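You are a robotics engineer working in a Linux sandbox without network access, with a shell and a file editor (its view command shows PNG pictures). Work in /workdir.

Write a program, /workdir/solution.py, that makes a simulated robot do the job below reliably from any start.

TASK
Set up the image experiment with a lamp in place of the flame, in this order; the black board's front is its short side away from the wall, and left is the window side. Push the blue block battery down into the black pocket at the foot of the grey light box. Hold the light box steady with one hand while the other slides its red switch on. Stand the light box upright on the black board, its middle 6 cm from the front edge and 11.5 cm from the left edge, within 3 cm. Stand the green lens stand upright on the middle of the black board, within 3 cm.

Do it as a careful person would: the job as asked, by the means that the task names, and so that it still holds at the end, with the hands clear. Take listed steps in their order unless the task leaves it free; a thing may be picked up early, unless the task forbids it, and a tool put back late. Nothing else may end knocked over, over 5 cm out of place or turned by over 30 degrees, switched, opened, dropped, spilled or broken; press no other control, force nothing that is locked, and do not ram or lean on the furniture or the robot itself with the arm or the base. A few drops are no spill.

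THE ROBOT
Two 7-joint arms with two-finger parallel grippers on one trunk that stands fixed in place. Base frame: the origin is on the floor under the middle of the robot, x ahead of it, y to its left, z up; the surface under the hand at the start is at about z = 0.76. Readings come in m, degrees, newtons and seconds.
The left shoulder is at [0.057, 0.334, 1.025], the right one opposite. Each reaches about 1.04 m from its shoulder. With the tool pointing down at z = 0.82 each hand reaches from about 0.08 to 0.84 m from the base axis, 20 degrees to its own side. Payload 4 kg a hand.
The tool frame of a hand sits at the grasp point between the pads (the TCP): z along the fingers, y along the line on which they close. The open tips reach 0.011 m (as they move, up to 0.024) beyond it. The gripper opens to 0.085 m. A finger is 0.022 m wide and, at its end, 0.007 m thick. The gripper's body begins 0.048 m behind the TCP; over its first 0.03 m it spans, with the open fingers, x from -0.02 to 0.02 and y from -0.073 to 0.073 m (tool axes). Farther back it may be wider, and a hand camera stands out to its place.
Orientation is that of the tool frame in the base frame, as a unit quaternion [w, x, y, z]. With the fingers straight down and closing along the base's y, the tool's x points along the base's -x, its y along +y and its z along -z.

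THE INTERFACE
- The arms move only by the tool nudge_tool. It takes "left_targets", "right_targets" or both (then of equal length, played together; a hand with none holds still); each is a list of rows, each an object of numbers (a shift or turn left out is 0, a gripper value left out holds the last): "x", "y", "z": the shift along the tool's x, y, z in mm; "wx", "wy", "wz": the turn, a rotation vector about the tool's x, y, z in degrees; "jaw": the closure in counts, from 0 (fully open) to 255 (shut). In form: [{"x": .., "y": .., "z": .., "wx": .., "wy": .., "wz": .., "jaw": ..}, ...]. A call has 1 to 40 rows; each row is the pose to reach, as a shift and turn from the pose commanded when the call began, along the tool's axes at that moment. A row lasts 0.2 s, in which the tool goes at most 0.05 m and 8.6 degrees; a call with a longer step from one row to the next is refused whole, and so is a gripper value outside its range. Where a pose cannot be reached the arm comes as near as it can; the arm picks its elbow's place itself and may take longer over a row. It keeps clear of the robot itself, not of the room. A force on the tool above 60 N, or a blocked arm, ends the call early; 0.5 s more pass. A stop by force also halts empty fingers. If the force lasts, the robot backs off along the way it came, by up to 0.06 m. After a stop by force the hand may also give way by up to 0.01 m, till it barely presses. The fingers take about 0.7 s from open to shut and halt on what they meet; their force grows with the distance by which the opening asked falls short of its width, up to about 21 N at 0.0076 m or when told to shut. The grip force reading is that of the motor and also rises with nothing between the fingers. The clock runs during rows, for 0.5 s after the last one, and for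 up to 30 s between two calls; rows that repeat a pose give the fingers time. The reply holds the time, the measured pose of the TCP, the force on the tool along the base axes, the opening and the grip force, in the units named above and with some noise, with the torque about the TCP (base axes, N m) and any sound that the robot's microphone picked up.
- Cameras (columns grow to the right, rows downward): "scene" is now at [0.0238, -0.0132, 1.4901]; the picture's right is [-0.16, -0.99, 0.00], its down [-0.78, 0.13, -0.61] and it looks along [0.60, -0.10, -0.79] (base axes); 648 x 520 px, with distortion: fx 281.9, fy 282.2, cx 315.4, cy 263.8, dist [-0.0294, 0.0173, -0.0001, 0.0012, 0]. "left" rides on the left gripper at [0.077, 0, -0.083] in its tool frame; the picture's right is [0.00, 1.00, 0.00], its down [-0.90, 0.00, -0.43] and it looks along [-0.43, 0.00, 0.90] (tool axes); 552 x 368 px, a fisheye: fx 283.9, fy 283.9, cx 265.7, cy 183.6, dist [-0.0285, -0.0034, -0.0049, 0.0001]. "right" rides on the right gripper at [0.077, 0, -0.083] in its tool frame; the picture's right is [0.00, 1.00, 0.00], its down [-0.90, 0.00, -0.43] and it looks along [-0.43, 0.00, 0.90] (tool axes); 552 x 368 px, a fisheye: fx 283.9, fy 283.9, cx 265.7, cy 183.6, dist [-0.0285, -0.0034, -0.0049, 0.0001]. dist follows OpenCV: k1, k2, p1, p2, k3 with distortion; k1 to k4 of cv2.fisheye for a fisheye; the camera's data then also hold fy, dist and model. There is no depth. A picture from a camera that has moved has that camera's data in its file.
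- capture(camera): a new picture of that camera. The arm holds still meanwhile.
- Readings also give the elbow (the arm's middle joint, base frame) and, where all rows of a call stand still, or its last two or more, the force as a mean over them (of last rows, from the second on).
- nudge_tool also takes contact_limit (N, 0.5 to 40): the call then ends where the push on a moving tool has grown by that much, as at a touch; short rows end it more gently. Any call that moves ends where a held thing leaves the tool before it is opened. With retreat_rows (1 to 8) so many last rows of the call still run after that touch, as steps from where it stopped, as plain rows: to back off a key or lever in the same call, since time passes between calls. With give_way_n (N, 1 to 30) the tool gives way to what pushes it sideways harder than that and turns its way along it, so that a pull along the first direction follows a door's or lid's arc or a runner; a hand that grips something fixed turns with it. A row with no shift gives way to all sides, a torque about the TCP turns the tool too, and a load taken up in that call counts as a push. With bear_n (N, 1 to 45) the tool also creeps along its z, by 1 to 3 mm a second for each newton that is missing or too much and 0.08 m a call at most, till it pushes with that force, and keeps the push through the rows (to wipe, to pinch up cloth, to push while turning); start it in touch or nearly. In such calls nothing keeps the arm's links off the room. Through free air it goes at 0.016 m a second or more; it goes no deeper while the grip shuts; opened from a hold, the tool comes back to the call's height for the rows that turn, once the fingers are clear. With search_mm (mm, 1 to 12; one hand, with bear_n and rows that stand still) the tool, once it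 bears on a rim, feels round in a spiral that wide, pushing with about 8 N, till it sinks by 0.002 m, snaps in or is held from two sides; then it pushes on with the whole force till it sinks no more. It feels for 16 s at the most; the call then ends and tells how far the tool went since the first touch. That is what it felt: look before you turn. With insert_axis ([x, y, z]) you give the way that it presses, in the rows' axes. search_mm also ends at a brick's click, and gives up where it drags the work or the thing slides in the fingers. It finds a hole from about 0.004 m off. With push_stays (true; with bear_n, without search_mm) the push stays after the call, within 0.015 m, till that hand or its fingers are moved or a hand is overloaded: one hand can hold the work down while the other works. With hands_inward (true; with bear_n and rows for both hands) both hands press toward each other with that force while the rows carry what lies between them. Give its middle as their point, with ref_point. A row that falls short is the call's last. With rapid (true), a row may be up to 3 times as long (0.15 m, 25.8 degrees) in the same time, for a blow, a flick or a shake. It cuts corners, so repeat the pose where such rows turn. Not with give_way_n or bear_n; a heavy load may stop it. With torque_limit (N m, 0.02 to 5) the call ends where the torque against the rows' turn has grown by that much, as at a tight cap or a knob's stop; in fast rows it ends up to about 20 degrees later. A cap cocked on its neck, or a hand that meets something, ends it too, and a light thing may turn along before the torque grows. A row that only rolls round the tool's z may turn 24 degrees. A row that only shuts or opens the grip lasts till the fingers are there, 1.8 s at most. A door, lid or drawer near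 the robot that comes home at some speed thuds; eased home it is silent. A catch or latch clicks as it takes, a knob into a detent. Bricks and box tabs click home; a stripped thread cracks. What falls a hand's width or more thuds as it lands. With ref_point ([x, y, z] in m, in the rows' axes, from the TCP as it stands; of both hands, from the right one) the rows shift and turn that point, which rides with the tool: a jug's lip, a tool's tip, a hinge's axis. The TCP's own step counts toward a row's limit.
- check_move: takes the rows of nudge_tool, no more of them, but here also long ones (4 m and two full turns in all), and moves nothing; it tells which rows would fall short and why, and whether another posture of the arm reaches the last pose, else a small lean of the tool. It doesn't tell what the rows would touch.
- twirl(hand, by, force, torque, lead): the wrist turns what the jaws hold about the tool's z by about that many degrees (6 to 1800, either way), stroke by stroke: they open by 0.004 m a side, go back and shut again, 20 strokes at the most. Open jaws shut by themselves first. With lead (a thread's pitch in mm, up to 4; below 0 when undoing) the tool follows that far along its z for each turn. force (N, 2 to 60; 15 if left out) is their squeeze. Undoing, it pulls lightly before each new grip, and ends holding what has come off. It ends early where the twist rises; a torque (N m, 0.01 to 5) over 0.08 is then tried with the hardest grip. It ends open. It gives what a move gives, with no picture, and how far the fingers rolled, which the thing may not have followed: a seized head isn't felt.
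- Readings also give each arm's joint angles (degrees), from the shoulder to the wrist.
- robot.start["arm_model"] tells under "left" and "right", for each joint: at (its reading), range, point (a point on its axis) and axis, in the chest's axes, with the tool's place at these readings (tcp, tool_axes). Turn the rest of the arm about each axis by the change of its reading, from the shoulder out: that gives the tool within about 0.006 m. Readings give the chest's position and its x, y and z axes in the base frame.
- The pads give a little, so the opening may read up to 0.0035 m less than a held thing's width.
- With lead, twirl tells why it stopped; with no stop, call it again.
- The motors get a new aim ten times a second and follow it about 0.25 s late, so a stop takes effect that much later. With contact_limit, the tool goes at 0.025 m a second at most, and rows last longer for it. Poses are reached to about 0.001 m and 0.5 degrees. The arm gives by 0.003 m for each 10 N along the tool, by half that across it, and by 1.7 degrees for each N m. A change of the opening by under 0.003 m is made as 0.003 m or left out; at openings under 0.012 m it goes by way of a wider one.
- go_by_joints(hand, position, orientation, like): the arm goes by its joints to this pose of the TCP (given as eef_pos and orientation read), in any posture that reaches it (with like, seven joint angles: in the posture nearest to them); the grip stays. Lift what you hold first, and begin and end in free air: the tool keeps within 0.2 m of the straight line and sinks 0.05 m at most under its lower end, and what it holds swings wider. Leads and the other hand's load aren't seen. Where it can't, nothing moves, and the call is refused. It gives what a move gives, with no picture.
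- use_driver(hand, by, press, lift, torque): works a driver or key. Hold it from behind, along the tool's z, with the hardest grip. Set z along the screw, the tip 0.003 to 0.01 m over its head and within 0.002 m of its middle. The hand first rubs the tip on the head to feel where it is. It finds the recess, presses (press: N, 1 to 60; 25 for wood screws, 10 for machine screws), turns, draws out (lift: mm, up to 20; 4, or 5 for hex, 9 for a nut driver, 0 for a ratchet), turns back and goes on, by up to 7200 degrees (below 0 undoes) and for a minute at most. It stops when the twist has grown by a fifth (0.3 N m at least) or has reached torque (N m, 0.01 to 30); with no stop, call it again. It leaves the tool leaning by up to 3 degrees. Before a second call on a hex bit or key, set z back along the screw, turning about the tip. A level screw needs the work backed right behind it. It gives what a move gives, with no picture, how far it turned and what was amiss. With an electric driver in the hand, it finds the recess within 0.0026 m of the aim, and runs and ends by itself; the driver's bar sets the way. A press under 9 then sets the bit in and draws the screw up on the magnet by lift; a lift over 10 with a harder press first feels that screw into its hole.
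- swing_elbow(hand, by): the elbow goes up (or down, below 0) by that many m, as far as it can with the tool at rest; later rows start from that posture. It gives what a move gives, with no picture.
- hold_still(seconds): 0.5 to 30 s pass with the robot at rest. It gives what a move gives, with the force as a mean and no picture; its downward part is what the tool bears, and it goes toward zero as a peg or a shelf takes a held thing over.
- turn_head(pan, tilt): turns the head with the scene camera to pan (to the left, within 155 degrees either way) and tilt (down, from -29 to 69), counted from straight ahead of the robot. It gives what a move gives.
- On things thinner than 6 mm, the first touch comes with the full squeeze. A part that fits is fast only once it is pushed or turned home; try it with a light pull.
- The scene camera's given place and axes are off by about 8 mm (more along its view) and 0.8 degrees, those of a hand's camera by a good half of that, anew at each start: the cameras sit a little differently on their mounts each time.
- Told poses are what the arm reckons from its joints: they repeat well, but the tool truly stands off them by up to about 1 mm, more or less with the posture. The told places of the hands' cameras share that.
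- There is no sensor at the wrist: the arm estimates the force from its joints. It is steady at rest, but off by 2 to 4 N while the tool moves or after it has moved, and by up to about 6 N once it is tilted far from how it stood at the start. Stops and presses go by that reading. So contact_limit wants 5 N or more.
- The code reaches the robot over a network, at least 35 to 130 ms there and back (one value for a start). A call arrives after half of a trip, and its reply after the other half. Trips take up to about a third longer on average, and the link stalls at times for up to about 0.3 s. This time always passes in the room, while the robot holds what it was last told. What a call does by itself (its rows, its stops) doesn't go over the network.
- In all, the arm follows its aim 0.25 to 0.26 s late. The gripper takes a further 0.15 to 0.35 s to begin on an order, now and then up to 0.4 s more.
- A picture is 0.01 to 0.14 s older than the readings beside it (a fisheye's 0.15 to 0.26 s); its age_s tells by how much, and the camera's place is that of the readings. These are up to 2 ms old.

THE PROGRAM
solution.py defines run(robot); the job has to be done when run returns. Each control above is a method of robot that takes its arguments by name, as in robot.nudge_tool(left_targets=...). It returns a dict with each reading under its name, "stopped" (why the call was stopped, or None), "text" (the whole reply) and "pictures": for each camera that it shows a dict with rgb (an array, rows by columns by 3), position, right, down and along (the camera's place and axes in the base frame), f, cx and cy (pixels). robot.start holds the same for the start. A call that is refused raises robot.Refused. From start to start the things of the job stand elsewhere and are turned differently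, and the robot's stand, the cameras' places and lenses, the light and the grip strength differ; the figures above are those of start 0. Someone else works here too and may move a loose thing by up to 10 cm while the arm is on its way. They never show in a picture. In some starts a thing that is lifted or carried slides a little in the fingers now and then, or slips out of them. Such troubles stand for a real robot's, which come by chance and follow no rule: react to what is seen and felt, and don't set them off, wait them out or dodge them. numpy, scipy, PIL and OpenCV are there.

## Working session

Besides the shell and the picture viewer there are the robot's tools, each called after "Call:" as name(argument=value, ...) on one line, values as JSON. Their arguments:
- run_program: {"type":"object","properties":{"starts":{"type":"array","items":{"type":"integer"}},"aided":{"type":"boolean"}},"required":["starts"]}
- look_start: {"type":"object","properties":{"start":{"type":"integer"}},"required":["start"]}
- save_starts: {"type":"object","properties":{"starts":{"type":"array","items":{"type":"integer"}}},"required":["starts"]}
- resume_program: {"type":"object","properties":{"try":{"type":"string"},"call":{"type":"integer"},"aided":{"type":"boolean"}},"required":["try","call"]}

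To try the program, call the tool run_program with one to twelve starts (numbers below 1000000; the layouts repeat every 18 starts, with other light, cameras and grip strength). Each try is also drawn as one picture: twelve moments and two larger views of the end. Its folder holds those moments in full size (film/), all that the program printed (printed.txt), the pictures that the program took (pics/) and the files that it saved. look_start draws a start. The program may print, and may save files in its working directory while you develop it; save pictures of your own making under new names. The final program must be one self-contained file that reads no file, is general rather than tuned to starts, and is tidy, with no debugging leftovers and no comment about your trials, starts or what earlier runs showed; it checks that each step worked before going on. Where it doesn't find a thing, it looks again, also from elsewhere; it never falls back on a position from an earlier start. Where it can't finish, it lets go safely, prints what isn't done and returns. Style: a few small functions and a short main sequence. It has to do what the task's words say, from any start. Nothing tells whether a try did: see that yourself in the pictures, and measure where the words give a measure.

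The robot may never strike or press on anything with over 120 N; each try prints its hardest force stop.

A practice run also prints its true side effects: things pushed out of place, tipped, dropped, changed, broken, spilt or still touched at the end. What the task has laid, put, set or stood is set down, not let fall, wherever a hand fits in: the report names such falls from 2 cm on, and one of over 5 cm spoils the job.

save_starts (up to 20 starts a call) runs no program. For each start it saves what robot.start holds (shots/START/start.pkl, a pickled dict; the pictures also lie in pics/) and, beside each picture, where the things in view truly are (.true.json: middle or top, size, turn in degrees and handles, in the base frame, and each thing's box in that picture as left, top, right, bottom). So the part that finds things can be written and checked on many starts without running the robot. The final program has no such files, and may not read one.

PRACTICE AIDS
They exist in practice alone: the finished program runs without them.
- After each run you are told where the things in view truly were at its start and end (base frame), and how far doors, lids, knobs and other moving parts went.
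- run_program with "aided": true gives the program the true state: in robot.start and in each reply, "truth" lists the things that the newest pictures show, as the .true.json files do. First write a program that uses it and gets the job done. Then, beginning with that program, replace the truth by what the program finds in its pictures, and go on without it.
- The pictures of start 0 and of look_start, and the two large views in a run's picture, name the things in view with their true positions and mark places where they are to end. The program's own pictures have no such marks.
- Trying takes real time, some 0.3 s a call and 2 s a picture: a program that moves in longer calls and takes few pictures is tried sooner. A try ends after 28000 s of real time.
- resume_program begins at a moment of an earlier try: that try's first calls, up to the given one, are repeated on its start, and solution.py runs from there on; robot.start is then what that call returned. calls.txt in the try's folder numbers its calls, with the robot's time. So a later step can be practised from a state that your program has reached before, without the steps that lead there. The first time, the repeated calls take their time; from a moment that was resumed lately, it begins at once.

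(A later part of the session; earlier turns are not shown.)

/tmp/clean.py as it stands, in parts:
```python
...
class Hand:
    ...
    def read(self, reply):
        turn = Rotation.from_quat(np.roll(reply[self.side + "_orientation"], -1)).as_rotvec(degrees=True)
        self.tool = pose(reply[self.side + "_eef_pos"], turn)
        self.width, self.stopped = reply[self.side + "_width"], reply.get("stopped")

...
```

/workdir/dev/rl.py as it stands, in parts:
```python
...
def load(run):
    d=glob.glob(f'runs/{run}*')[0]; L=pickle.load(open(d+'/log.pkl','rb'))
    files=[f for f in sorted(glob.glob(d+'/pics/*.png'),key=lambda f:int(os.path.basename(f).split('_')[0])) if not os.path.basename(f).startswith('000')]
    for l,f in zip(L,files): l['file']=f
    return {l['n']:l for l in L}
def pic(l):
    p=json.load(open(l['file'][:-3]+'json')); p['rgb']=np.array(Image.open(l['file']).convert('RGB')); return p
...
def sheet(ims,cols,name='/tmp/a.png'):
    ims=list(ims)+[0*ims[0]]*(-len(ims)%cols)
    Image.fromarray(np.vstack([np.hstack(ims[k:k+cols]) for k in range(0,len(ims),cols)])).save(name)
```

```bash
cd /workdir; cat > dev/tr.sh <<'E'
#!/bin/bash
# compact trace: dev/tr.sh run [grep pattern]
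grep -v '       \. ' runs/$1*/trace.txt | sed -E 's/ at \[[^]]*\]//; s/ +/ /g; s/light box/box/; s/battery/bat/; s/green len/gre/; s/blue lens/blu/; s/black boa/brd/; s/^ ?[0-9.]+ //' | grep -E "${2:-.}" | cut -c1-150
E
chmod +x dev/tr.sh; dev/tr.sh 012_start0 | grep -v -E 'spot.*(brd|blu)|route'
```

```text
#4 spot pic 1 q0.80 box yaw -120 tilt 1 ERR [ 6 4 -8] y0 t1
#4 spot pic 1 q0.78 gre yaw -42 tilt 0 ERR [5 1 0] y1 t0
#7 spot pic 2 q0.84 gre yaw -42 tilt 0 ERR [ 3 -2 0] y1 t0
#26 calib [-0.8 0.3 -8.5] [0.38 0.08 0.13] pic 7 q0.93 gre yaw -42 tilt 0 ERR [-1 1 0] y1 t0
#30 spot pic 8 q0.80 box yaw -120 tilt 0 ERR [-2 1 0] y0 t0
#50 calib [-2.8 -2. -3.5] [-0.68 0.55 -0.15] pic 13 q0.87 box yaw -120 tilt 0 ERR [-1 2 0] y0 t0
#50 ==== STEP calibrate_cameras True failures 0 real 57 s cpu 10
#54 spot pic 14 q0.78 box yaw -120 tilt 0 ERR [-3 2 0] y0 t0
#54 spot pic 14 q0.89 gre yaw -42 tilt 0 ERR [0 0 0] y1 t0
#57 spot pic 15 q0.74 bat yaw -62 tilt 0 ERR [-1 1 0] y1 t0
#61 spot pic 16 q0.86 bat yaw -63 tilt 0 ERR [-1 1 0] y0 t0
#61 PLAN bat right w26 [ 404 -10 790 -153 0] [ 360 -30 790 -180 0]
#66 track pic 17 q0.87 bat yaw -63 tilt 0 ERR [-1 1 0] y0 t0
#70 plus 0.23
#70 track pic 18 q0.90 bat yaw -63 tilt 0 ERR [-2 1 0] y-0 t0
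#74 hold [-1 0 6] pic 19 q0.94 bat yaw -62 tilt 0 ERR [-1 0 0] y-0 t0
#77 hold [-3 0 20] pic 20 q0.91 bat yaw -91 tilt 1 ERR [-2 1 -1] y-1 t1
#85 spot pic 21 q0.86 bat yaw -90 tilt 0 ERR [-1 1 0] y-1 t0
#85 PLAN bat right w26 [381 -30 804 0 -55] [340 -30 788 0 35]
#90 track pic 22 q0.62 bat yaw -89 tilt 0 ERR [0 1 0] y-0 t0
#94 track pic 23 q0.81 bat yaw -89 tilt 0 ERR [0 1 0] y-0 t0
#98 hold [-4 0 28] pic 24 q0.76 bat yaw -90 tilt 0 ERR [0 0 0] y-1 t0
#101 hold [-5 1 32] pic 25 q0.97 bat yaw -89 tilt 68 ERR [ 1 1 -1] y1 t0
#104 hold [-5 1 32] pic 26 q0.94 bat yaw -89 tilt 86 ERR [1 1 0] y1 t4
#112 plus 0.17
#112 spot pic 27 q0.81 bat yaw -90 tilt 90 ERR [-2 0 0] y1 t0
#115 spot pic 28 q0.88 box yaw -120 tilt 0 ERR [-2 1 0] y0 t0
#115 PLAN box left w60 [478 177 854 150 0] [420 130 854 180 0]
#121 track pic 29 q0.92 box yaw -120 tilt 0 ERR [-1 2 0] y0 t0
#125 track pic 30 q0.77 box yaw -119 tilt 0 ERR [-2 2 0] y1 t0
#129 hold [-1 0 94] pic 31 q0.87 box yaw -120 tilt 0 ERR [-1 2 0] y0 t0
#132 hold [ 3 -1 107] pic 32 q0.85 box yaw -90 tilt 0 ERR [-1 2 0] y0 t0
#140 spot pic 33 q0.73 box yaw -90 tilt 0 ERR [-2 1 0] y0 t0
#145 plus 0.14
#145 track pic 34 q0.65 bat yaw -91 tilt 90 ERR [0 0 0] y-0 t0
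#149 TROUBLE in track the bat isn't as it was last seen q0.00
#153 spot pic 36 q0.87 box yaw -90 tilt 0 ERR [-3 2 0] y0 t0
#153 spot pic 36 q0.88 gre yaw -42 tilt 0 ERR [0 0 0] y1 t0
#156 spot pic 37 q0.82 box yaw -89 tilt 0 ERR [-2 1 0] y1 t0
#156 CHECK bat_is_in False
#160 spot pic 38 q0.58 bat NONE
#163 spot pic 39 q0.63 bat yaw -90 tilt 90 ERR [-2 0 0] y1 t0
#167 plus 0.04
#167 spot pic 40 q0.66 bat yaw -90 tilt 90 ERR [-1 1 0] y1 t0
#167 PLAN bat right w26 [ 269 0 787 -180 0] [ 352 -30 787 -180 0]
#172 plus 0.16
#172 track pic 41 q0.74 bat yaw -90 tilt 90 ERR [-1 1 0] y1 t0
#176 plus 0.23
#176 track pic 42 q0.80 bat yaw -90 tilt 90 ERR [-1 1 0] y1 t0
#180 hold [ 6 0 18] pic 43 q0.77 bat yaw -90 tilt 90 ERR [-1 0 0] y1 t-0
#183 hold [ 6 0 18] pic 44 q0.75 bat yaw -91 tilt 90 ERR [-1 0 0] y0 t-0
#186 hold [ 6 0 18] pic 45 q0.77 bat yaw -90 tilt 90 ERR [-2 0 0] y-0 t-0
#194 plus 0.14
#194 spot pic 46 q0.73 bat yaw -90 tilt 90 ERR [-1 0 0] y-0 t0
#197 spot pic 47 q0.73 box yaw -90 tilt 0 ERR [-2 1 0] y0 t0
#202 plus 0.17
#202 track pic 48 q0.65 bat yaw -90 tilt 90 ERR [0 1 0] y-0 t0
#206 plus 0.17
#206 track pic 49 q0.74 bat yaw -90 tilt 90 ERR [0 1 0] y-0 t0
#210 hold [ 4 0 33] pic 50 q0.82 bat yaw -91 tilt 90 ERR [0 0 1] y-1 t0
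#211 TROUBLE in carry the right hand didn't arrive (stopped in row 5 (right hand): the held thing left the tool; the commanded pose is now the measure
#216 spot pic 51 q0.83 box yaw -90 tilt 0 ERR [-4 2 0] y0 t0
#216 spot pic 51 q0.82 gre yaw -42 tilt 0 ERR [0 0 0] y1 t0
#219 spot pic 52 q0.84 box yaw -89 tilt 0 ERR [-2 1 0] y1 t0
#219 CHECK bat_is_in False
#223 plus -0.09
#223 spot pic 53 q0.85 bat yaw -88 tilt 90 ERR [-1 1 0] y-0 t0
#226 spot pic 54 q0.79 box yaw -89 tilt 0 ERR [-2 1 0] y1 t0
#231 plus 0.14
#231 track pic 55 q0.63 bat yaw -89 tilt 90 ERR [0 1 0] y-1 t0
#235 plus 0.19
#235 track pic 56 q0.75 bat yaw -88 tilt 90 ERR [0 1 0] y-0 t0
#239 hold [ 4 0 33] pic 57 q0.85 bat yaw -89 tilt 90 ERR [0 0 0] y1 t0
#242 hold [ 4 0 33] pic 58 q0.83 bat yaw -89 tilt 162 ERR [0 0 0] y1 t-0
#245 hold [ 4 0 33] pic 59 q0.67 bat yaw -89 tilt 180 ERR [-1 0 0] y1 t1
#249 track pic 60 q0.60 box yaw -90 tilt 0 ERR [-2 2 0] y0 t0
#251 hold [ 4 0 33] pic 61 q0.70 bat yaw -89 tilt 180 ERR [-1 0 0] y1 t1
#272 CHECK feel_into_pocket True
#277 spot pic 62 q0.91 box yaw -88 tilt 0 ERR [-1 0 0] y1 t0
#277 CHECK bat_is_in True
#277 ==== STEP insert_bat True failures 2 real 306 s cpu 40
#280 spot pic 63 q0.79 box yaw -89 tilt 0 ERR [-3 1 0] y0 t0
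#280 spot pic 63 q0.88 gre yaw -42 tilt 0 ERR [0 0 0] y1 t0
#283 spot pic 64 q0.82 box yaw -89 tilt 0 ERR [-1 0 0] y0 t0
#283 CHECK switch_is_on False
#289 track pic 65 q0.69 box yaw -89 tilt 0 ERR [0 2 0] y0 t0
#293 track pic 66 q0.70 box yaw -90 tilt 0 ERR [-1 1 0] y-1 t0
#300 track pic 67 q0.77 box yaw -89 tilt 0 ERR [-1 0 0] y1 t0
#312 spot pic 68 q0.62 box yaw -90 tilt 0 ERR [-1 1 0] y0 t0
#312 CHECK switch_is_on True
#317 CHECK arrow_glows True
#317 ==== STEP switch_on True failures 0 real 351 s cpu 41
#321 spot pic 70 q0.79 box yaw -90 tilt 0 ERR [-3 2 0] y0 t0
#321 spot pic 70 q0.89 gre yaw -42 tilt 0 ERR [0 0 0] y1 t0
#327 spot pic 72 q0.77 box yaw -90 tilt 0 ERR [-2 1 0] y0 t0
#327 PLAN box right w60 [ 418 129 854 -180 0] [ 591 -10 869 -178 0]
#332 track pic 73 q0.91 box yaw -90 tilt 0 ERR [-1 1 0] y0 t0
#336 track pic 74 q0.79 box yaw -90 tilt 0 ERR [-2 1 0] y0 t0
#340 hold [-1 0 94] pic 75 q0.92 box yaw -90 tilt 0 ERR [-2 0 0] y0 t0
#343 hold [-1 0 94] pic 76 q0.94 box yaw -90 tilt 0 ERR [-2 0 0] y0 t0
#346 hold [-1 0 94] pic 77 q0.93 box yaw -90 tilt 0 ERR [-1 1 0] y0 t0
#349 hold [-1 0 94] pic 78 q0.91 box yaw -88 tilt 0 ERR [-1 1 0] y-0 t0
#359 spot pic 80 q0.56 box yaw -87 tilt 0 ERR [-2 1 0] y0 t0
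#359 ==== STEP place_box True failures 0 real 394 s cpu 48
#362 spot pic 81 q0.63 box yaw -86 tilt 0 ERR [-2 2 0] y1 t0
#362 spot pic 81 q0.91 gre yaw -42 tilt 0 ERR [-1 0 0] y1 t0
#368 spot pic 83 q0.93 gre yaw -42 tilt 0 ERR [-1 1 0] y1 t0
#368 PLAN gres stand right w58 [ 491 -166 845 -132 -30] [ 741 1 860 -178 -30]
#373 track pic 84 q0.79 gre yaw -42 tilt 0 ERR [-1 1 0] y1 t0
#377 track pic 85 q0.88 gre yaw -42 tilt 0 ERR [-2 1 0] y1 t0
#381 hold [-43 0 73] pic 86 q0.91 gre yaw -43 tilt 0 ERR [0 0 0] y0 t0
#384 hold [-45 0 84] pic 87 q0.84 gre yaw -43 tilt 2 ERR [0 0 2] y1 t0
#387 hold [-45 0 84] pic 88 q0.79 gre yaw -43 tilt 2 ERR [0 0 2] y1 t-1
#390 hold [-45 0 84] pic 89 q0.82 gre yaw -43 tilt 2 ERR [0 0 1] y1 t-0
#393 hold [-56 -1 91] pic 90 q0.91 gre yaw -57 tilt 0 ERR [-2 2 2] y-0 t0
#396 hold [-56 -1 91] pic 91 q0.91 gre yaw -87 tilt 1 ERR [-1 1 1] y-0 t-0
#406 spot pic 93 q0.74 gre yaw -88 tilt 0 ERR [-1 2 0] y0 t0
#406 ==== STEP place_lens True failures 0 real 442 s cpu 50
#409 spot pic 94 q0.60 box yaw -86 tilt 0 ERR [-2 2 0] y1 t0
#409 spot pic 94 q0.68 gre yaw -69 tilt 0 ERR [-1 4 0] y19 t0
#415 spot pic 96 q0.62 box yaw -87 tilt 0 ERR [-2 1 0] y-0 t0
#415 ==== STEP place_box True failures 0 real 460 s cpu 60
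```

View /workdir/runs/012_start0/film.png

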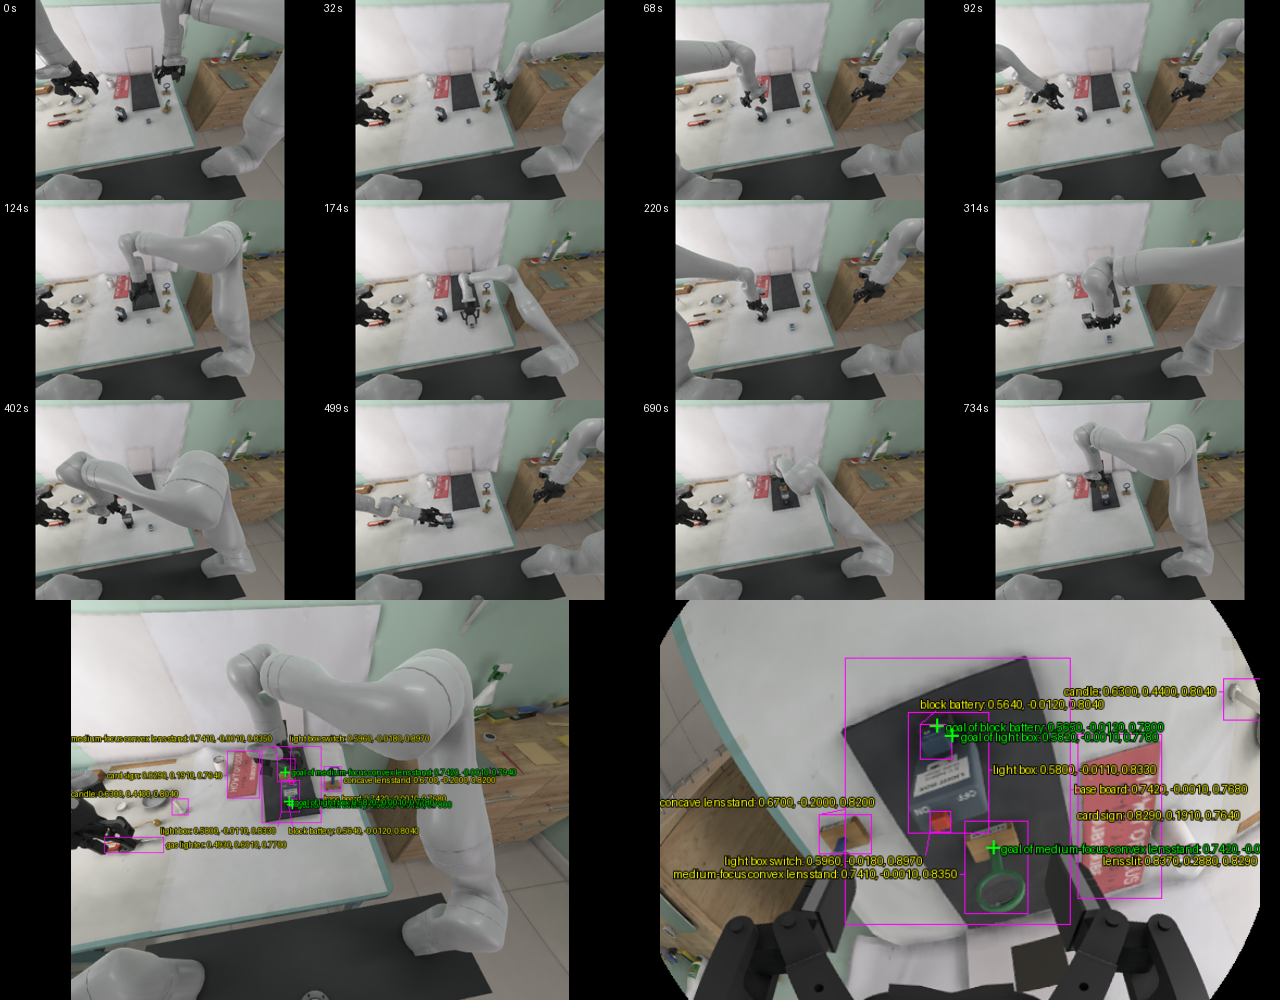

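```bash
cd /workdir; awk '/#249 /,/#277 /' runs/012_start0/trace.txt | cut -c7-125 | sed -E 's/ +/ /g; s/\[[-0-9 ]+\] stopped.*/ STOP/; s/\] \[[-0-9 ]+\] *$/]/' | head -40; echo; dev/tr.sh 012_start1 | grep -E 'TROUBLE|calib|PLAN|CHECK|STEP|REFUSED|NONE|q0\.[0-5]'; awk '/#2[0-9][0-9] track.*box/{f=1} f' runs/012_start1/trace.txt | grep -B14 'feel_into' | cut -c7-125 | sed -E 's/ +/ /g; s/\[[-0-9 ]+\] stopped.*/ STOP/; s/\] \[[-0-9 ]+\] *$/]/'
```

```text
#249 track pic 60 q0.60 light box at [404 130 818] yaw -90 tilt 0 ERR [-2 2 0] y0 t0
#251 hold [ 4 0 33] pic 61 q0.70 battery at [334 68 819] yaw -89 tilt 180 ERR [-1 0 0] y1 t1
#252 . nu r [373.4 128.8 847.4] h0 p35 w26.4 [-0.2, 0.8, 1.0]
#253 . nu r [372.7 130.2 839.9] h0 p35 w26.4 [-0.5, 0.6, 1.7]  STOP
#254 . nu r [373. 129.6 847.1] h0 p35 w26.4 [-0.4, 0.6, 0.0]
#255 . nu r [374.6 130.2 847.2] h0 p35 w26.4 [-0.1, 0.6, 1.1]
#256 . nu r [374.9 130.1 840. ] h0 p35 w26.4 [0.0, 0.6, 3.0]  STOP
#257 . nu r [374.7 129.2 847.1] h0 p35 w26.4 [0.1, 1.2, 1.3]
#258 . nu r [370.9 130.1 847.1] h0 p35 w26.4 [1.3, 2.0, 1.5]
#259 . nu r [371.7 130.3 840. ] h0 p35 w26.4 [0.8, 1.4, 2.3]  STOP
#260 . nu r [371.7 129.9 847.2] h0 p35 w26.4 [0.0, 0.9, 0.9]
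#261 . nu r [376.2 129.8 847.4] h0 p35 w26.4 [-0.4, 0.4, 0.5]
#262 . nu r [376.3 130.4 839.9] h0 p35 w26.4 [-0.7, -0.4, 2.0]  STOP
#263 . nu r [376.1 129.3 847. ] h0 p35 w26.4 [0.7, 1.1, -0.1]
#264 . nu r [368.8 130.7 847.8] h1 p35 w26.4 [1.0, 0.8, 0.3]
#265 . nu r [370. 130.1 839.9] h0 p35 w26.4 [0.0, 0.4, 1.6]  STOP
#266 . nu r [369.9 129.9 847.4] h0 p35 w26.4 [0.5, 0.9, 0.3]
#267 . nu r [372.8 127.1 846.8] h0 p35 w26.4 [0.0, 0.1, 1.3]
#268 . nu r [372.7 127.8 840. ] h0 p35 w26.4 [-0.4, 0.8, 2.2]  STOP
#269 . nu r [373.1 126.4 847.4] h0 p35 w26.4 [0.3, 0.5, -0.2]
#270 . nu r [374.5 127.8 846.8] h0 p35 w26.4 [-0.1, 0.1, -0.3]
#271 . nu r [374.8 127.6 831. ] h1 p35 w26.4 [0.0, 0.8, 1.0]
#272 . nu r [374.6 127.2 817.2] h0 p35 w26.4 [-1.1, -0.2, 9.6]
#272 CHECK feel_into_pocket True
#273 . nu r [374.4 127.1 817.3] h0 p35 w51.6 [-0.1, 0.4, 1.6]
#274 . nu r [375.2 126.8 984.9] h0 p34 w51.6 [-0.4, 0.5, 1.7]
#275 . go r [ 396.1 129.8 1005.5] h0 p0 w51.6 [-1.2, 0.3, 0.9]
#277 spot pic 62 q0.91 light box at [405 128 818] yaw -88 tilt 0 ERR [-1 0 0] y1 t0

#4 spot pic 1 q0.41 blu stand NONE
#32 calib [ 3.8 -1.8 -0.4] [0.3 0.31 0. ] pic 9 q0.94 gre yaw 90 tilt 0 ERR [1 0 0] y-0 t0
#56 calib [-2.6 -2.2 -7.7] [-0.19 -0.06 0.02] pic 15 q0.88 box yaw -101 tilt 0 ERR [ 0 -1 0] y-1 t0
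#56 ==== STEP calibrate_cameras True failures 0 real 69 s cpu 11
#60 spot pic 16 q0.57 brd yaw -1 tilt 0 ERR [ 2 0 -1] y1 t0
#67 PLAN bat right w26 [ 322 -345 787 -180 5] [351 -30 787 0 5]
#72 track pic 19 q0.43 bat yaw 90 tilt 90 ERR [-153 -380 -15] y-56 t90
#76 TROUBLE in track the bat isn't as it was last seen q0.24
#80 spot pic 21 q0.57 brd yaw -1 tilt 0 ERR [ 2 0 -1] y1 t0
#84 CHECK bat_is_in False
#88 spot pic 23 q0.49 bat NONE
#95 PLAN bat right w26 [ 460 37 788 -123 0] [360 -30 802 0 0]
#100 track pic 26 q0.36 bat yaw 153 tilt 176 ERR [ -2 -6 -14] y7 t176
#104 track pic 27 q0.37 bat yaw 147 tilt 176 ERR [ -3 -7 -14] y1 t176
#109 hold [-3 0 23] pic 28 q0.53 bat yaw 148 tilt 159 ERR [ -5 -10 -21] y-0 t155
#123 PLAN bat right w26 [405 -44 787 -9 -50] [358 -39 812 0 40]
#137 TROUBLE in carry the right hand didn't arrive (stopped in row 6 (right hand): the held thing left the tool; the commanded pose is now the measure
#142 spot pic 35 q0.57 brd yaw -2 tilt 0 ERR [ 1 0 -1] y0 t0
#146 CHECK bat_is_in False
#150 PLAN bat right w26 [403 -46 787 -9 -50] [356 -42 812 0 40]
#159 TROUBLE in track the bat isn't as it was last seen q0.03
#167 CHECK bat_is_in False
#171 PLAN bat right w26 [350 -20 785 -8 -55] [304 -16 813 0 35]
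#198 PLAN bat right w26 [339 -16 804 0 -55] [298 -16 788 0 35]
#203 track pic 49 q0.59 bat yaw -90 tilt 0 ERR [2 0 0] y0 t0
#229 PLAN box left w60 [580 202 854 170 -15] [420 130 854 180 -15]
#283 track pic 68 q0.59 box yaw -90 tilt 0 ERR [1 0 0] y-0 t0
#288 CHECK feel_into_pocket True
#293 CHECK bat_is_in True
#293 ==== STEP insert_bat True failures 3 real 334 s cpu 64
#296 spot pic 71 q0.58 brd yaw -1 tilt 0 ERR [ 2 1 -1] y1 t0
#299 CHECK switch_is_on False
#327 CHECK switch_is_on True
#332 CHECK arrow_glows True
#332 ==== STEP switch_on True failures 0 real 379 s cpu 68
#336 spot pic 78 q0.58 brd yaw -1 tilt 0 ERR [ 2 -1 -1] y1 t0
#342 PLAN box right w60 [ 421 130 854 -180 -10] [ 664 -44 869 -181 -10]
#377 spot pic 89 q0.59 brd yaw -2 tilt 0 ERR [ 1 -1 -1] y0 t0
#380 ==== STEP place_box True failures 0 real 428 s cpu 74
#383 spot pic 91 q0.58 brd yaw -1 tilt 0 ERR [ 2 0 -1] y1 t0
#389 PLAN gres stand right w58 [ 550 -250 845 -180 -40] [ 814 -44 860 -182 -40]
#430 ==== STEP place_lens True failures 0 real 473 s cpu 77
#433 spot pic 105 q0.00 blu stand NONE
#442 ==== STEP place_box True failures 0 real 486 s cpu 81
#271 . nu r [344.7 -16. 796.2] h-2 p-55 w26.2 [-3.1, 1.8, -2.5]
#273 hold [ 3 0 31] pic 65 q0.83 battery at [317 -15 781] yaw -92 tilt 90 ERR [1 0 1] y-0 t-0
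#273 route 7
#274 . nu r [330.6 26. 825. ] h-1 p-1 w26.2 [1.4, -0.1, 0.6]
#276 hold [ 3 0 31] pic 66 q0.81 battery at [327 26 794] yaw -91 tilt 144 ERR [0 0 2] y0 t-3
#277 . nu r [317.3 67.9 823.8] h1 p35 w26.2 [0.9, 2.7, 2.4]
#279 hold [ 1 0 34] pic 67 q0.70 battery at [335 68 795] yaw -90 tilt 176 ERR [1 0 0] y0 t-1
#280 . nu r [321.5 69.8 825.6] h0 p31 w26.2 [0.8, 0.3, 1.6]
#281 . nu r [321.3 69.3 848.9] h0 p31 w26.2 [0.1, 1.2, 2.0]
#283 track pic 68 q0.59 light box at [408 130 818] yaw -90 tilt 0 ERR [1 0 0] y-0 t0
#285 hold [ 1 0 34] pic 69 q0.74 battery at [338 69 819] yaw -90 tilt 180 ERR [2 0 0] y0 t1
#286 . nu r [376.3 130. 848.8] h-0 p31 w26.2 [1.3, 1.9, 1.7]
#287 . nu r [376.3 130. 831.8] h-0 p31 w26.2 [1.7, 2.3, 1.8]
#288 . nu r [376.3 130.4 818.6] h-0 p31 w26.2 [0.4, -0.4, 10.7]
#288 CHECK feel_into_pocket True
```

```bash
cd /workdir; grep -v '       \. ' runs/012_start1/trace.txt | awk '/#60 /,/#172 /' | grep -v -E 'spot.*(black|blue|green|light)|route' | cut -c7-130 | sed -E 's/ +/ /g'; cat > /tmp/t.py <<'E'
exec(open('dev/rl.py').read())
L=load('012_start1')
ims=[cv2.resize(pic(L[n])['rgb'],None,fx=0.95,fy=0.95) for n in (17,18,24,25,26,30)]
sheet(ims,3)
E
python /tmp/t.py
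```

```text
#63 spot pic 17 q0.68 battery at [467 35 784] yaw 147 tilt 180 ERR [1 0 0] y1 t180
#67 spot pic 18 q0.66 battery at [ 315 -345 769] yaw 90 tilt 90 ERR [-151 -380 -15] y-56 t90
#67 PLAN battery right w26 [ 322 -345 787 -180 5] [351 -30 787 0 5]
#72 plus 0.02
#72 track pic 19 q0.43 battery at [ 313 -345 769] yaw 90 tilt 90 ERR [-153 -380 -15] y-56 t90
#76 TROUBLE in track the battery isn't as it was last seen q0.24
#84 CHECK battery_is_in False
#88 spot pic 23 q0.49 battery NONE
#91 spot pic 24 q0.97 battery at [468 36 776] yaw 145 tilt 175 ERR [ 2 1 -8] y-1 t175
#95 spot pic 25 q0.68 battery at [461 37 770] yaw 147 tilt 176 ERR [ -5 2 -14] y1 t176
#95 PLAN battery right w26 [ 460 37 788 -123 0] [360 -30 802 0 0]
#100 track pic 26 q0.36 battery at [464 29 770] yaw 153 tilt 176 ERR [ -2 -6 -14] y7 t176
#104 plus 0.01
#104 track pic 27 q0.37 battery at [463 28 770] yaw 147 tilt 176 ERR [ -3 -7 -14] y1 t176
#109 hold [-3 0 23] pic 28 q0.53 battery at [462 25 791] yaw 148 tilt 159 ERR [ -5 -10 -21] y-0 t155
#112 hold [-2 1 35] pic 29 q0.64 battery at [405 -8 786] yaw -142 tilt 166 ERR [ 4 -1 -34] y0 t154
#115 hold [-2 1 35] pic 30 q0.66 battery at [354 -26 796] yaw -89 tilt 175 ERR [ -2 1 -34] y1 t155
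#123 plus 0.05
#123 spot pic 31 q0.73 battery at [378 -40 769] yaw -99 tilt 90 ERR [ 1 -1 0] y0 t0
#123 PLAN battery right w26 [405 -44 787 -9 -50] [358 -39 812 0 40]
#128 plus 0.08
#128 track pic 32 q0.80 battery at [379 -40 769] yaw -99 tilt 90 ERR [ 2 -1 0] y0 t0
#132 plus 0.14
#132 track pic 33 q0.81 battery at [379 -39 769] yaw -99 tilt 90 ERR [2 0 0] y-0 t0
#136 hold [ 1 0 40] pic 34 q0.83 battery at [376 -40 774] yaw -101 tilt 97 ERR [-1 0 -6] y-1 t7
#137 TROUBLE in carry the right hand didn't arrive (stopped in row 6 (right hand): the held thing left the tool; the command
#146 CHECK battery_is_in False
#150 plus 0.14
#150 spot pic 37 q0.76 battery at [376 -42 769] yaw -99 tilt 90 ERR [1 0 0] y0 t0
#150 PLAN battery right w26 [403 -46 787 -9 -50] [356 -42 812 0 40]
#155 plus 0.10
#155 track pic 38 q0.72 battery at [376 -43 769] yaw -98 tilt 90 ERR [ 1 -1 0] y1 t0
#159 TROUBLE in track the battery isn't as it was last seen q0.03
#167 CHECK battery_is_in False
#171 plus -0.12
#171 spot pic 42 q0.83 battery at [321 -16 769] yaw -98 tilt 90 ERR [1 0 0] y1 t0
#171 PLAN battery right w26 [350 -20 785 -8 -55] [304 -16 813 0 35]
#176 plus 0.11
#176 track pic 43 q0.74 battery at [322 -17 769] yaw -98 tilt 90 ERR [ 2 -1 0] y1 t0
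#180 plus 0.22
#180 track pic 44 q0.86 battery at [322 -16 769] yaw -99 tilt 90 ERR [2 0 0] y0 t0
#184 hold [ 3 0 33] pic 45 q0.95 battery at [322 -17 781] yaw -98 tilt 90 ERR [2 0 0] y1 t-0
#187 hold [ 3 0 36] pic 46 q0.96 battery at [316 -21 795] yaw -92 tilt 20 ERR [2 0 0] y0 t2
#190 hold [ 3 0 36] pic 47 q0.94 battery at [326 -21 797] yaw -90 tilt 2 ERR [2 0 0] y0 t1
#198 spot pic 48 q0.82 battery at [319 -16 784] yaw -90 tilt 0 ERR [1 0 0] y-0 t0
#198 PLAN battery right w26 [339 -16 804 0 -55] [298 -16 788 0 35]
#203 track pic 49 q0.59 battery at [320 -16 784] yaw -90 tilt 0 ERR [2 0 0] y0 t0
#207 track pic 50 q0.76 battery at [320 -16 784] yaw -90 tilt 0 ERR [2 0 0] y0 t0
#211 hold [-8 0 29] pic 51 q0.79 battery at [319 -16 793] yaw -90 tilt 1 ERR [ 1 1 -3] y0 t1
#214 hold [-8 0 29] pic 52 q0.96 battery at [313 -16 788] yaw -90 tilt 72 ERR [3 1 1] y0 t-0
#217 hold [-8 0 29] pic 53 q0.93 battery at [320 -17 782] yaw -90 tilt 90 ERR [3 0 1] y1 t0
#225 plus 0.09
#225 spot pic 54 q0.74 battery at [316 -16 769] yaw -92 tilt 90 ERR [0 0 0] y-1 t-0
#229 PLAN light box left w60 [580 202 854 170 -15] [420 130 854 180 -15]
#235 track pic 56 q0.75 light box at [567 203 818] yaw -100 tilt 0 ERR [ 0 -1 0] y-0 t0
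#239 track pic 57 q0.71 light box at [566 203 818] yaw -100 tilt 0 ERR [-1 -1 0] y0 t0
#243 hold [-25 0 90] pic 58 q0.85 light box at [565 204 830] yaw -100 tilt 0 ERR [-1 1 0] y-0 t0
#246 hold [-25 0 90] pic 59 q0.82 light box at [509 176 830] yaw -100 tilt 0 ERR [-1 0 0] y-0 t0
#249 hold [-25 0 90] pic 60 q0.81 light box at [453 148 830] yaw -100 tilt 0 ERR [-1 0 0] y-0 t0
#252 hold [-25 0 90] pic 61 q0.83 light box at [410 131 830] yaw -90 tilt 0 ERR [-1 1 -1] y-0 t0
#265 plus 0.18
#265 track pic 63 q0.62 battery at [317 -16 769] yaw -92 tilt 90 ERR [1 0 0] y-1 t-0
#269 plus 0.23
#269 track pic 64 q0.75 battery at [317 -15 769] yaw -91 tilt 90 ERR [1 1 0] y0 t-0
#273 hold [ 3 0 31] pic 65 q0.83 battery at [317 -15 781] yaw -92 tilt 90 ERR [1 0 1] y-0 t-0
#276 hold [ 3 0 31] pic 66 q0.81 battery at [327 26 794] yaw -91 tilt 144 ERR [0 0 2] y0 t-3
#279 hold [ 1 0 34] pic 67 q0.70 battery at [335 68 795] yaw -90 tilt 176 ERR [1 0 0] y0 t-1
#283 track pic 68 q0.59 light box at [408 130 818] yaw -90 tilt 0 ERR [1 0 0] y-0 t0
#285 hold [ 1 0 34] pic 69 q0.74 battery at [338 69 819] yaw -90 tilt 180 ERR [2 0 0] y0 t1
#288 CHECK feel_into_pocket True
#293 CHECK battery_is_in True
#293 ==== STEP insert_battery True failures 3 real 334 s cpu 64
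#299 CHECK switch_is_on False
#305 track pic 73 q0.78 light box at [408 130 818] yaw -90 tilt 0 ERR [1 0 0] y0 t0
#309 track pic 74 q0.77 light box at [408 129 818] yaw -90 tilt 0 ERR [ 1 -1 0] y-0 t0
#315 track pic 75 q0.80 light box at [408 129 818] yaw -90 tilt 0 ERR [ 0 -1 0] y1 t0
#327 CHECK switch_is_on True
#332 CHECK arrow_glows True
#332 ==== STEP switch_on True failures 0 real 379 s cpu 68
#342 PLAN light box right w60 [ 421 130 854 -180 -10] [ 664 -44 869 -181 -10]
#347 track pic 81 q0.81 light box at [408 130 818] yaw -90 tilt 0 ERR [0 0 0] y1 t0
#351 track pic 82 q0.87 light box at [407 129 818] yaw -91 tilt 0 ERR [-1 -1 0] y0 t0
#355 hold [-17 0 93] pic 83 q0.90 light box at [407 130 830] yaw -90 tilt 0 ERR [0 0 0] y0 t0
#358 hold [-19 0 106] pic 84 q0.90 light box at [463 73 818] yaw -91 tilt 0 ERR [-1 0 0] y-0 t0
#361 hold [-19 0 106] pic 85 q0.95 light box at [518 17 829] yaw -91 tilt 0 ERR [-1 -1 -1] y-0 t0
#364 hold [-19 0 106] pic 86 q0.93 light box at [575 -10 845] yaw -91 tilt 0 ERR [ 0 0 -1] y-0 t0
#367 hold [-19 0 106] pic 87 q0.92 light box at [631 -38 844] yaw -93 tilt 0 ERR [ 0 0 -1] y-0 t0
#370 hold [-19 0 106] pic 88 q0.91 light box at [645 -37 845] yaw -93 tilt 0 ERR [ 0 0 -1] y-0 t0
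#380 ==== STEP place_box True failures 0 real 428 s cpu 74
#389 PLAN green lens stand right w58 [ 550 -250 845 -180 -40] [ 814 -44 860 -182 -40]
#394 track pic 94 q0.91 green len at [ 550 -250 820] yaw 90 tilt 0 ERR [0 0 0] y0 t0
#398 track pic 95 q0.96 green len at [ 550 -250 820] yaw 90 tilt 0 ERR [0 0 0] y0 t0
#402 hold [-56 0 65] pic 96 q0.97 green len at [ 550 -250 832] yaw 91 tilt 0 ERR [0 0 1] y1 t0
#405 hold [-56 0 65] pic 97 q0.93 green len at [ 605 -223 832] yaw 91 tilt 0 ERR [-1 0 0] y1 t0
#408 hold [-56 0 65] pic 98 q0.94 green len at [ 662 -167 847] yaw 88 tilt 0 ERR [-1 0 0] y0 t0
#411 hold [-56 0 65] pic 99 q0.92 green len at [ 718 -166 846] yaw 88 tilt 0 ERR [ 0 1 -1] y0 t0
#414 hold [-56 0 65] pic 100 q0.87 green len at [ 773 -138 846] yaw 88 tilt 0 ERR [-1 0 0] y0 t0
#417 hold [-54 0 63] pic 101 q0.87 green len at [802 -83 850] yaw 88 tilt 1 ERR [ 0 -1 4] y-0 t1
#420 hold [-54 0 63] pic 102 q0.87 green len at [816 -41 847] yaw 88 tilt 1 ERR [ 0 -1 3] y-0 t1
#430 ==== STEP place_lens True failures 0 real 473 s cpu 77
#442 ==== STEP place_box True failures 0 real 486 s cpu 81
```

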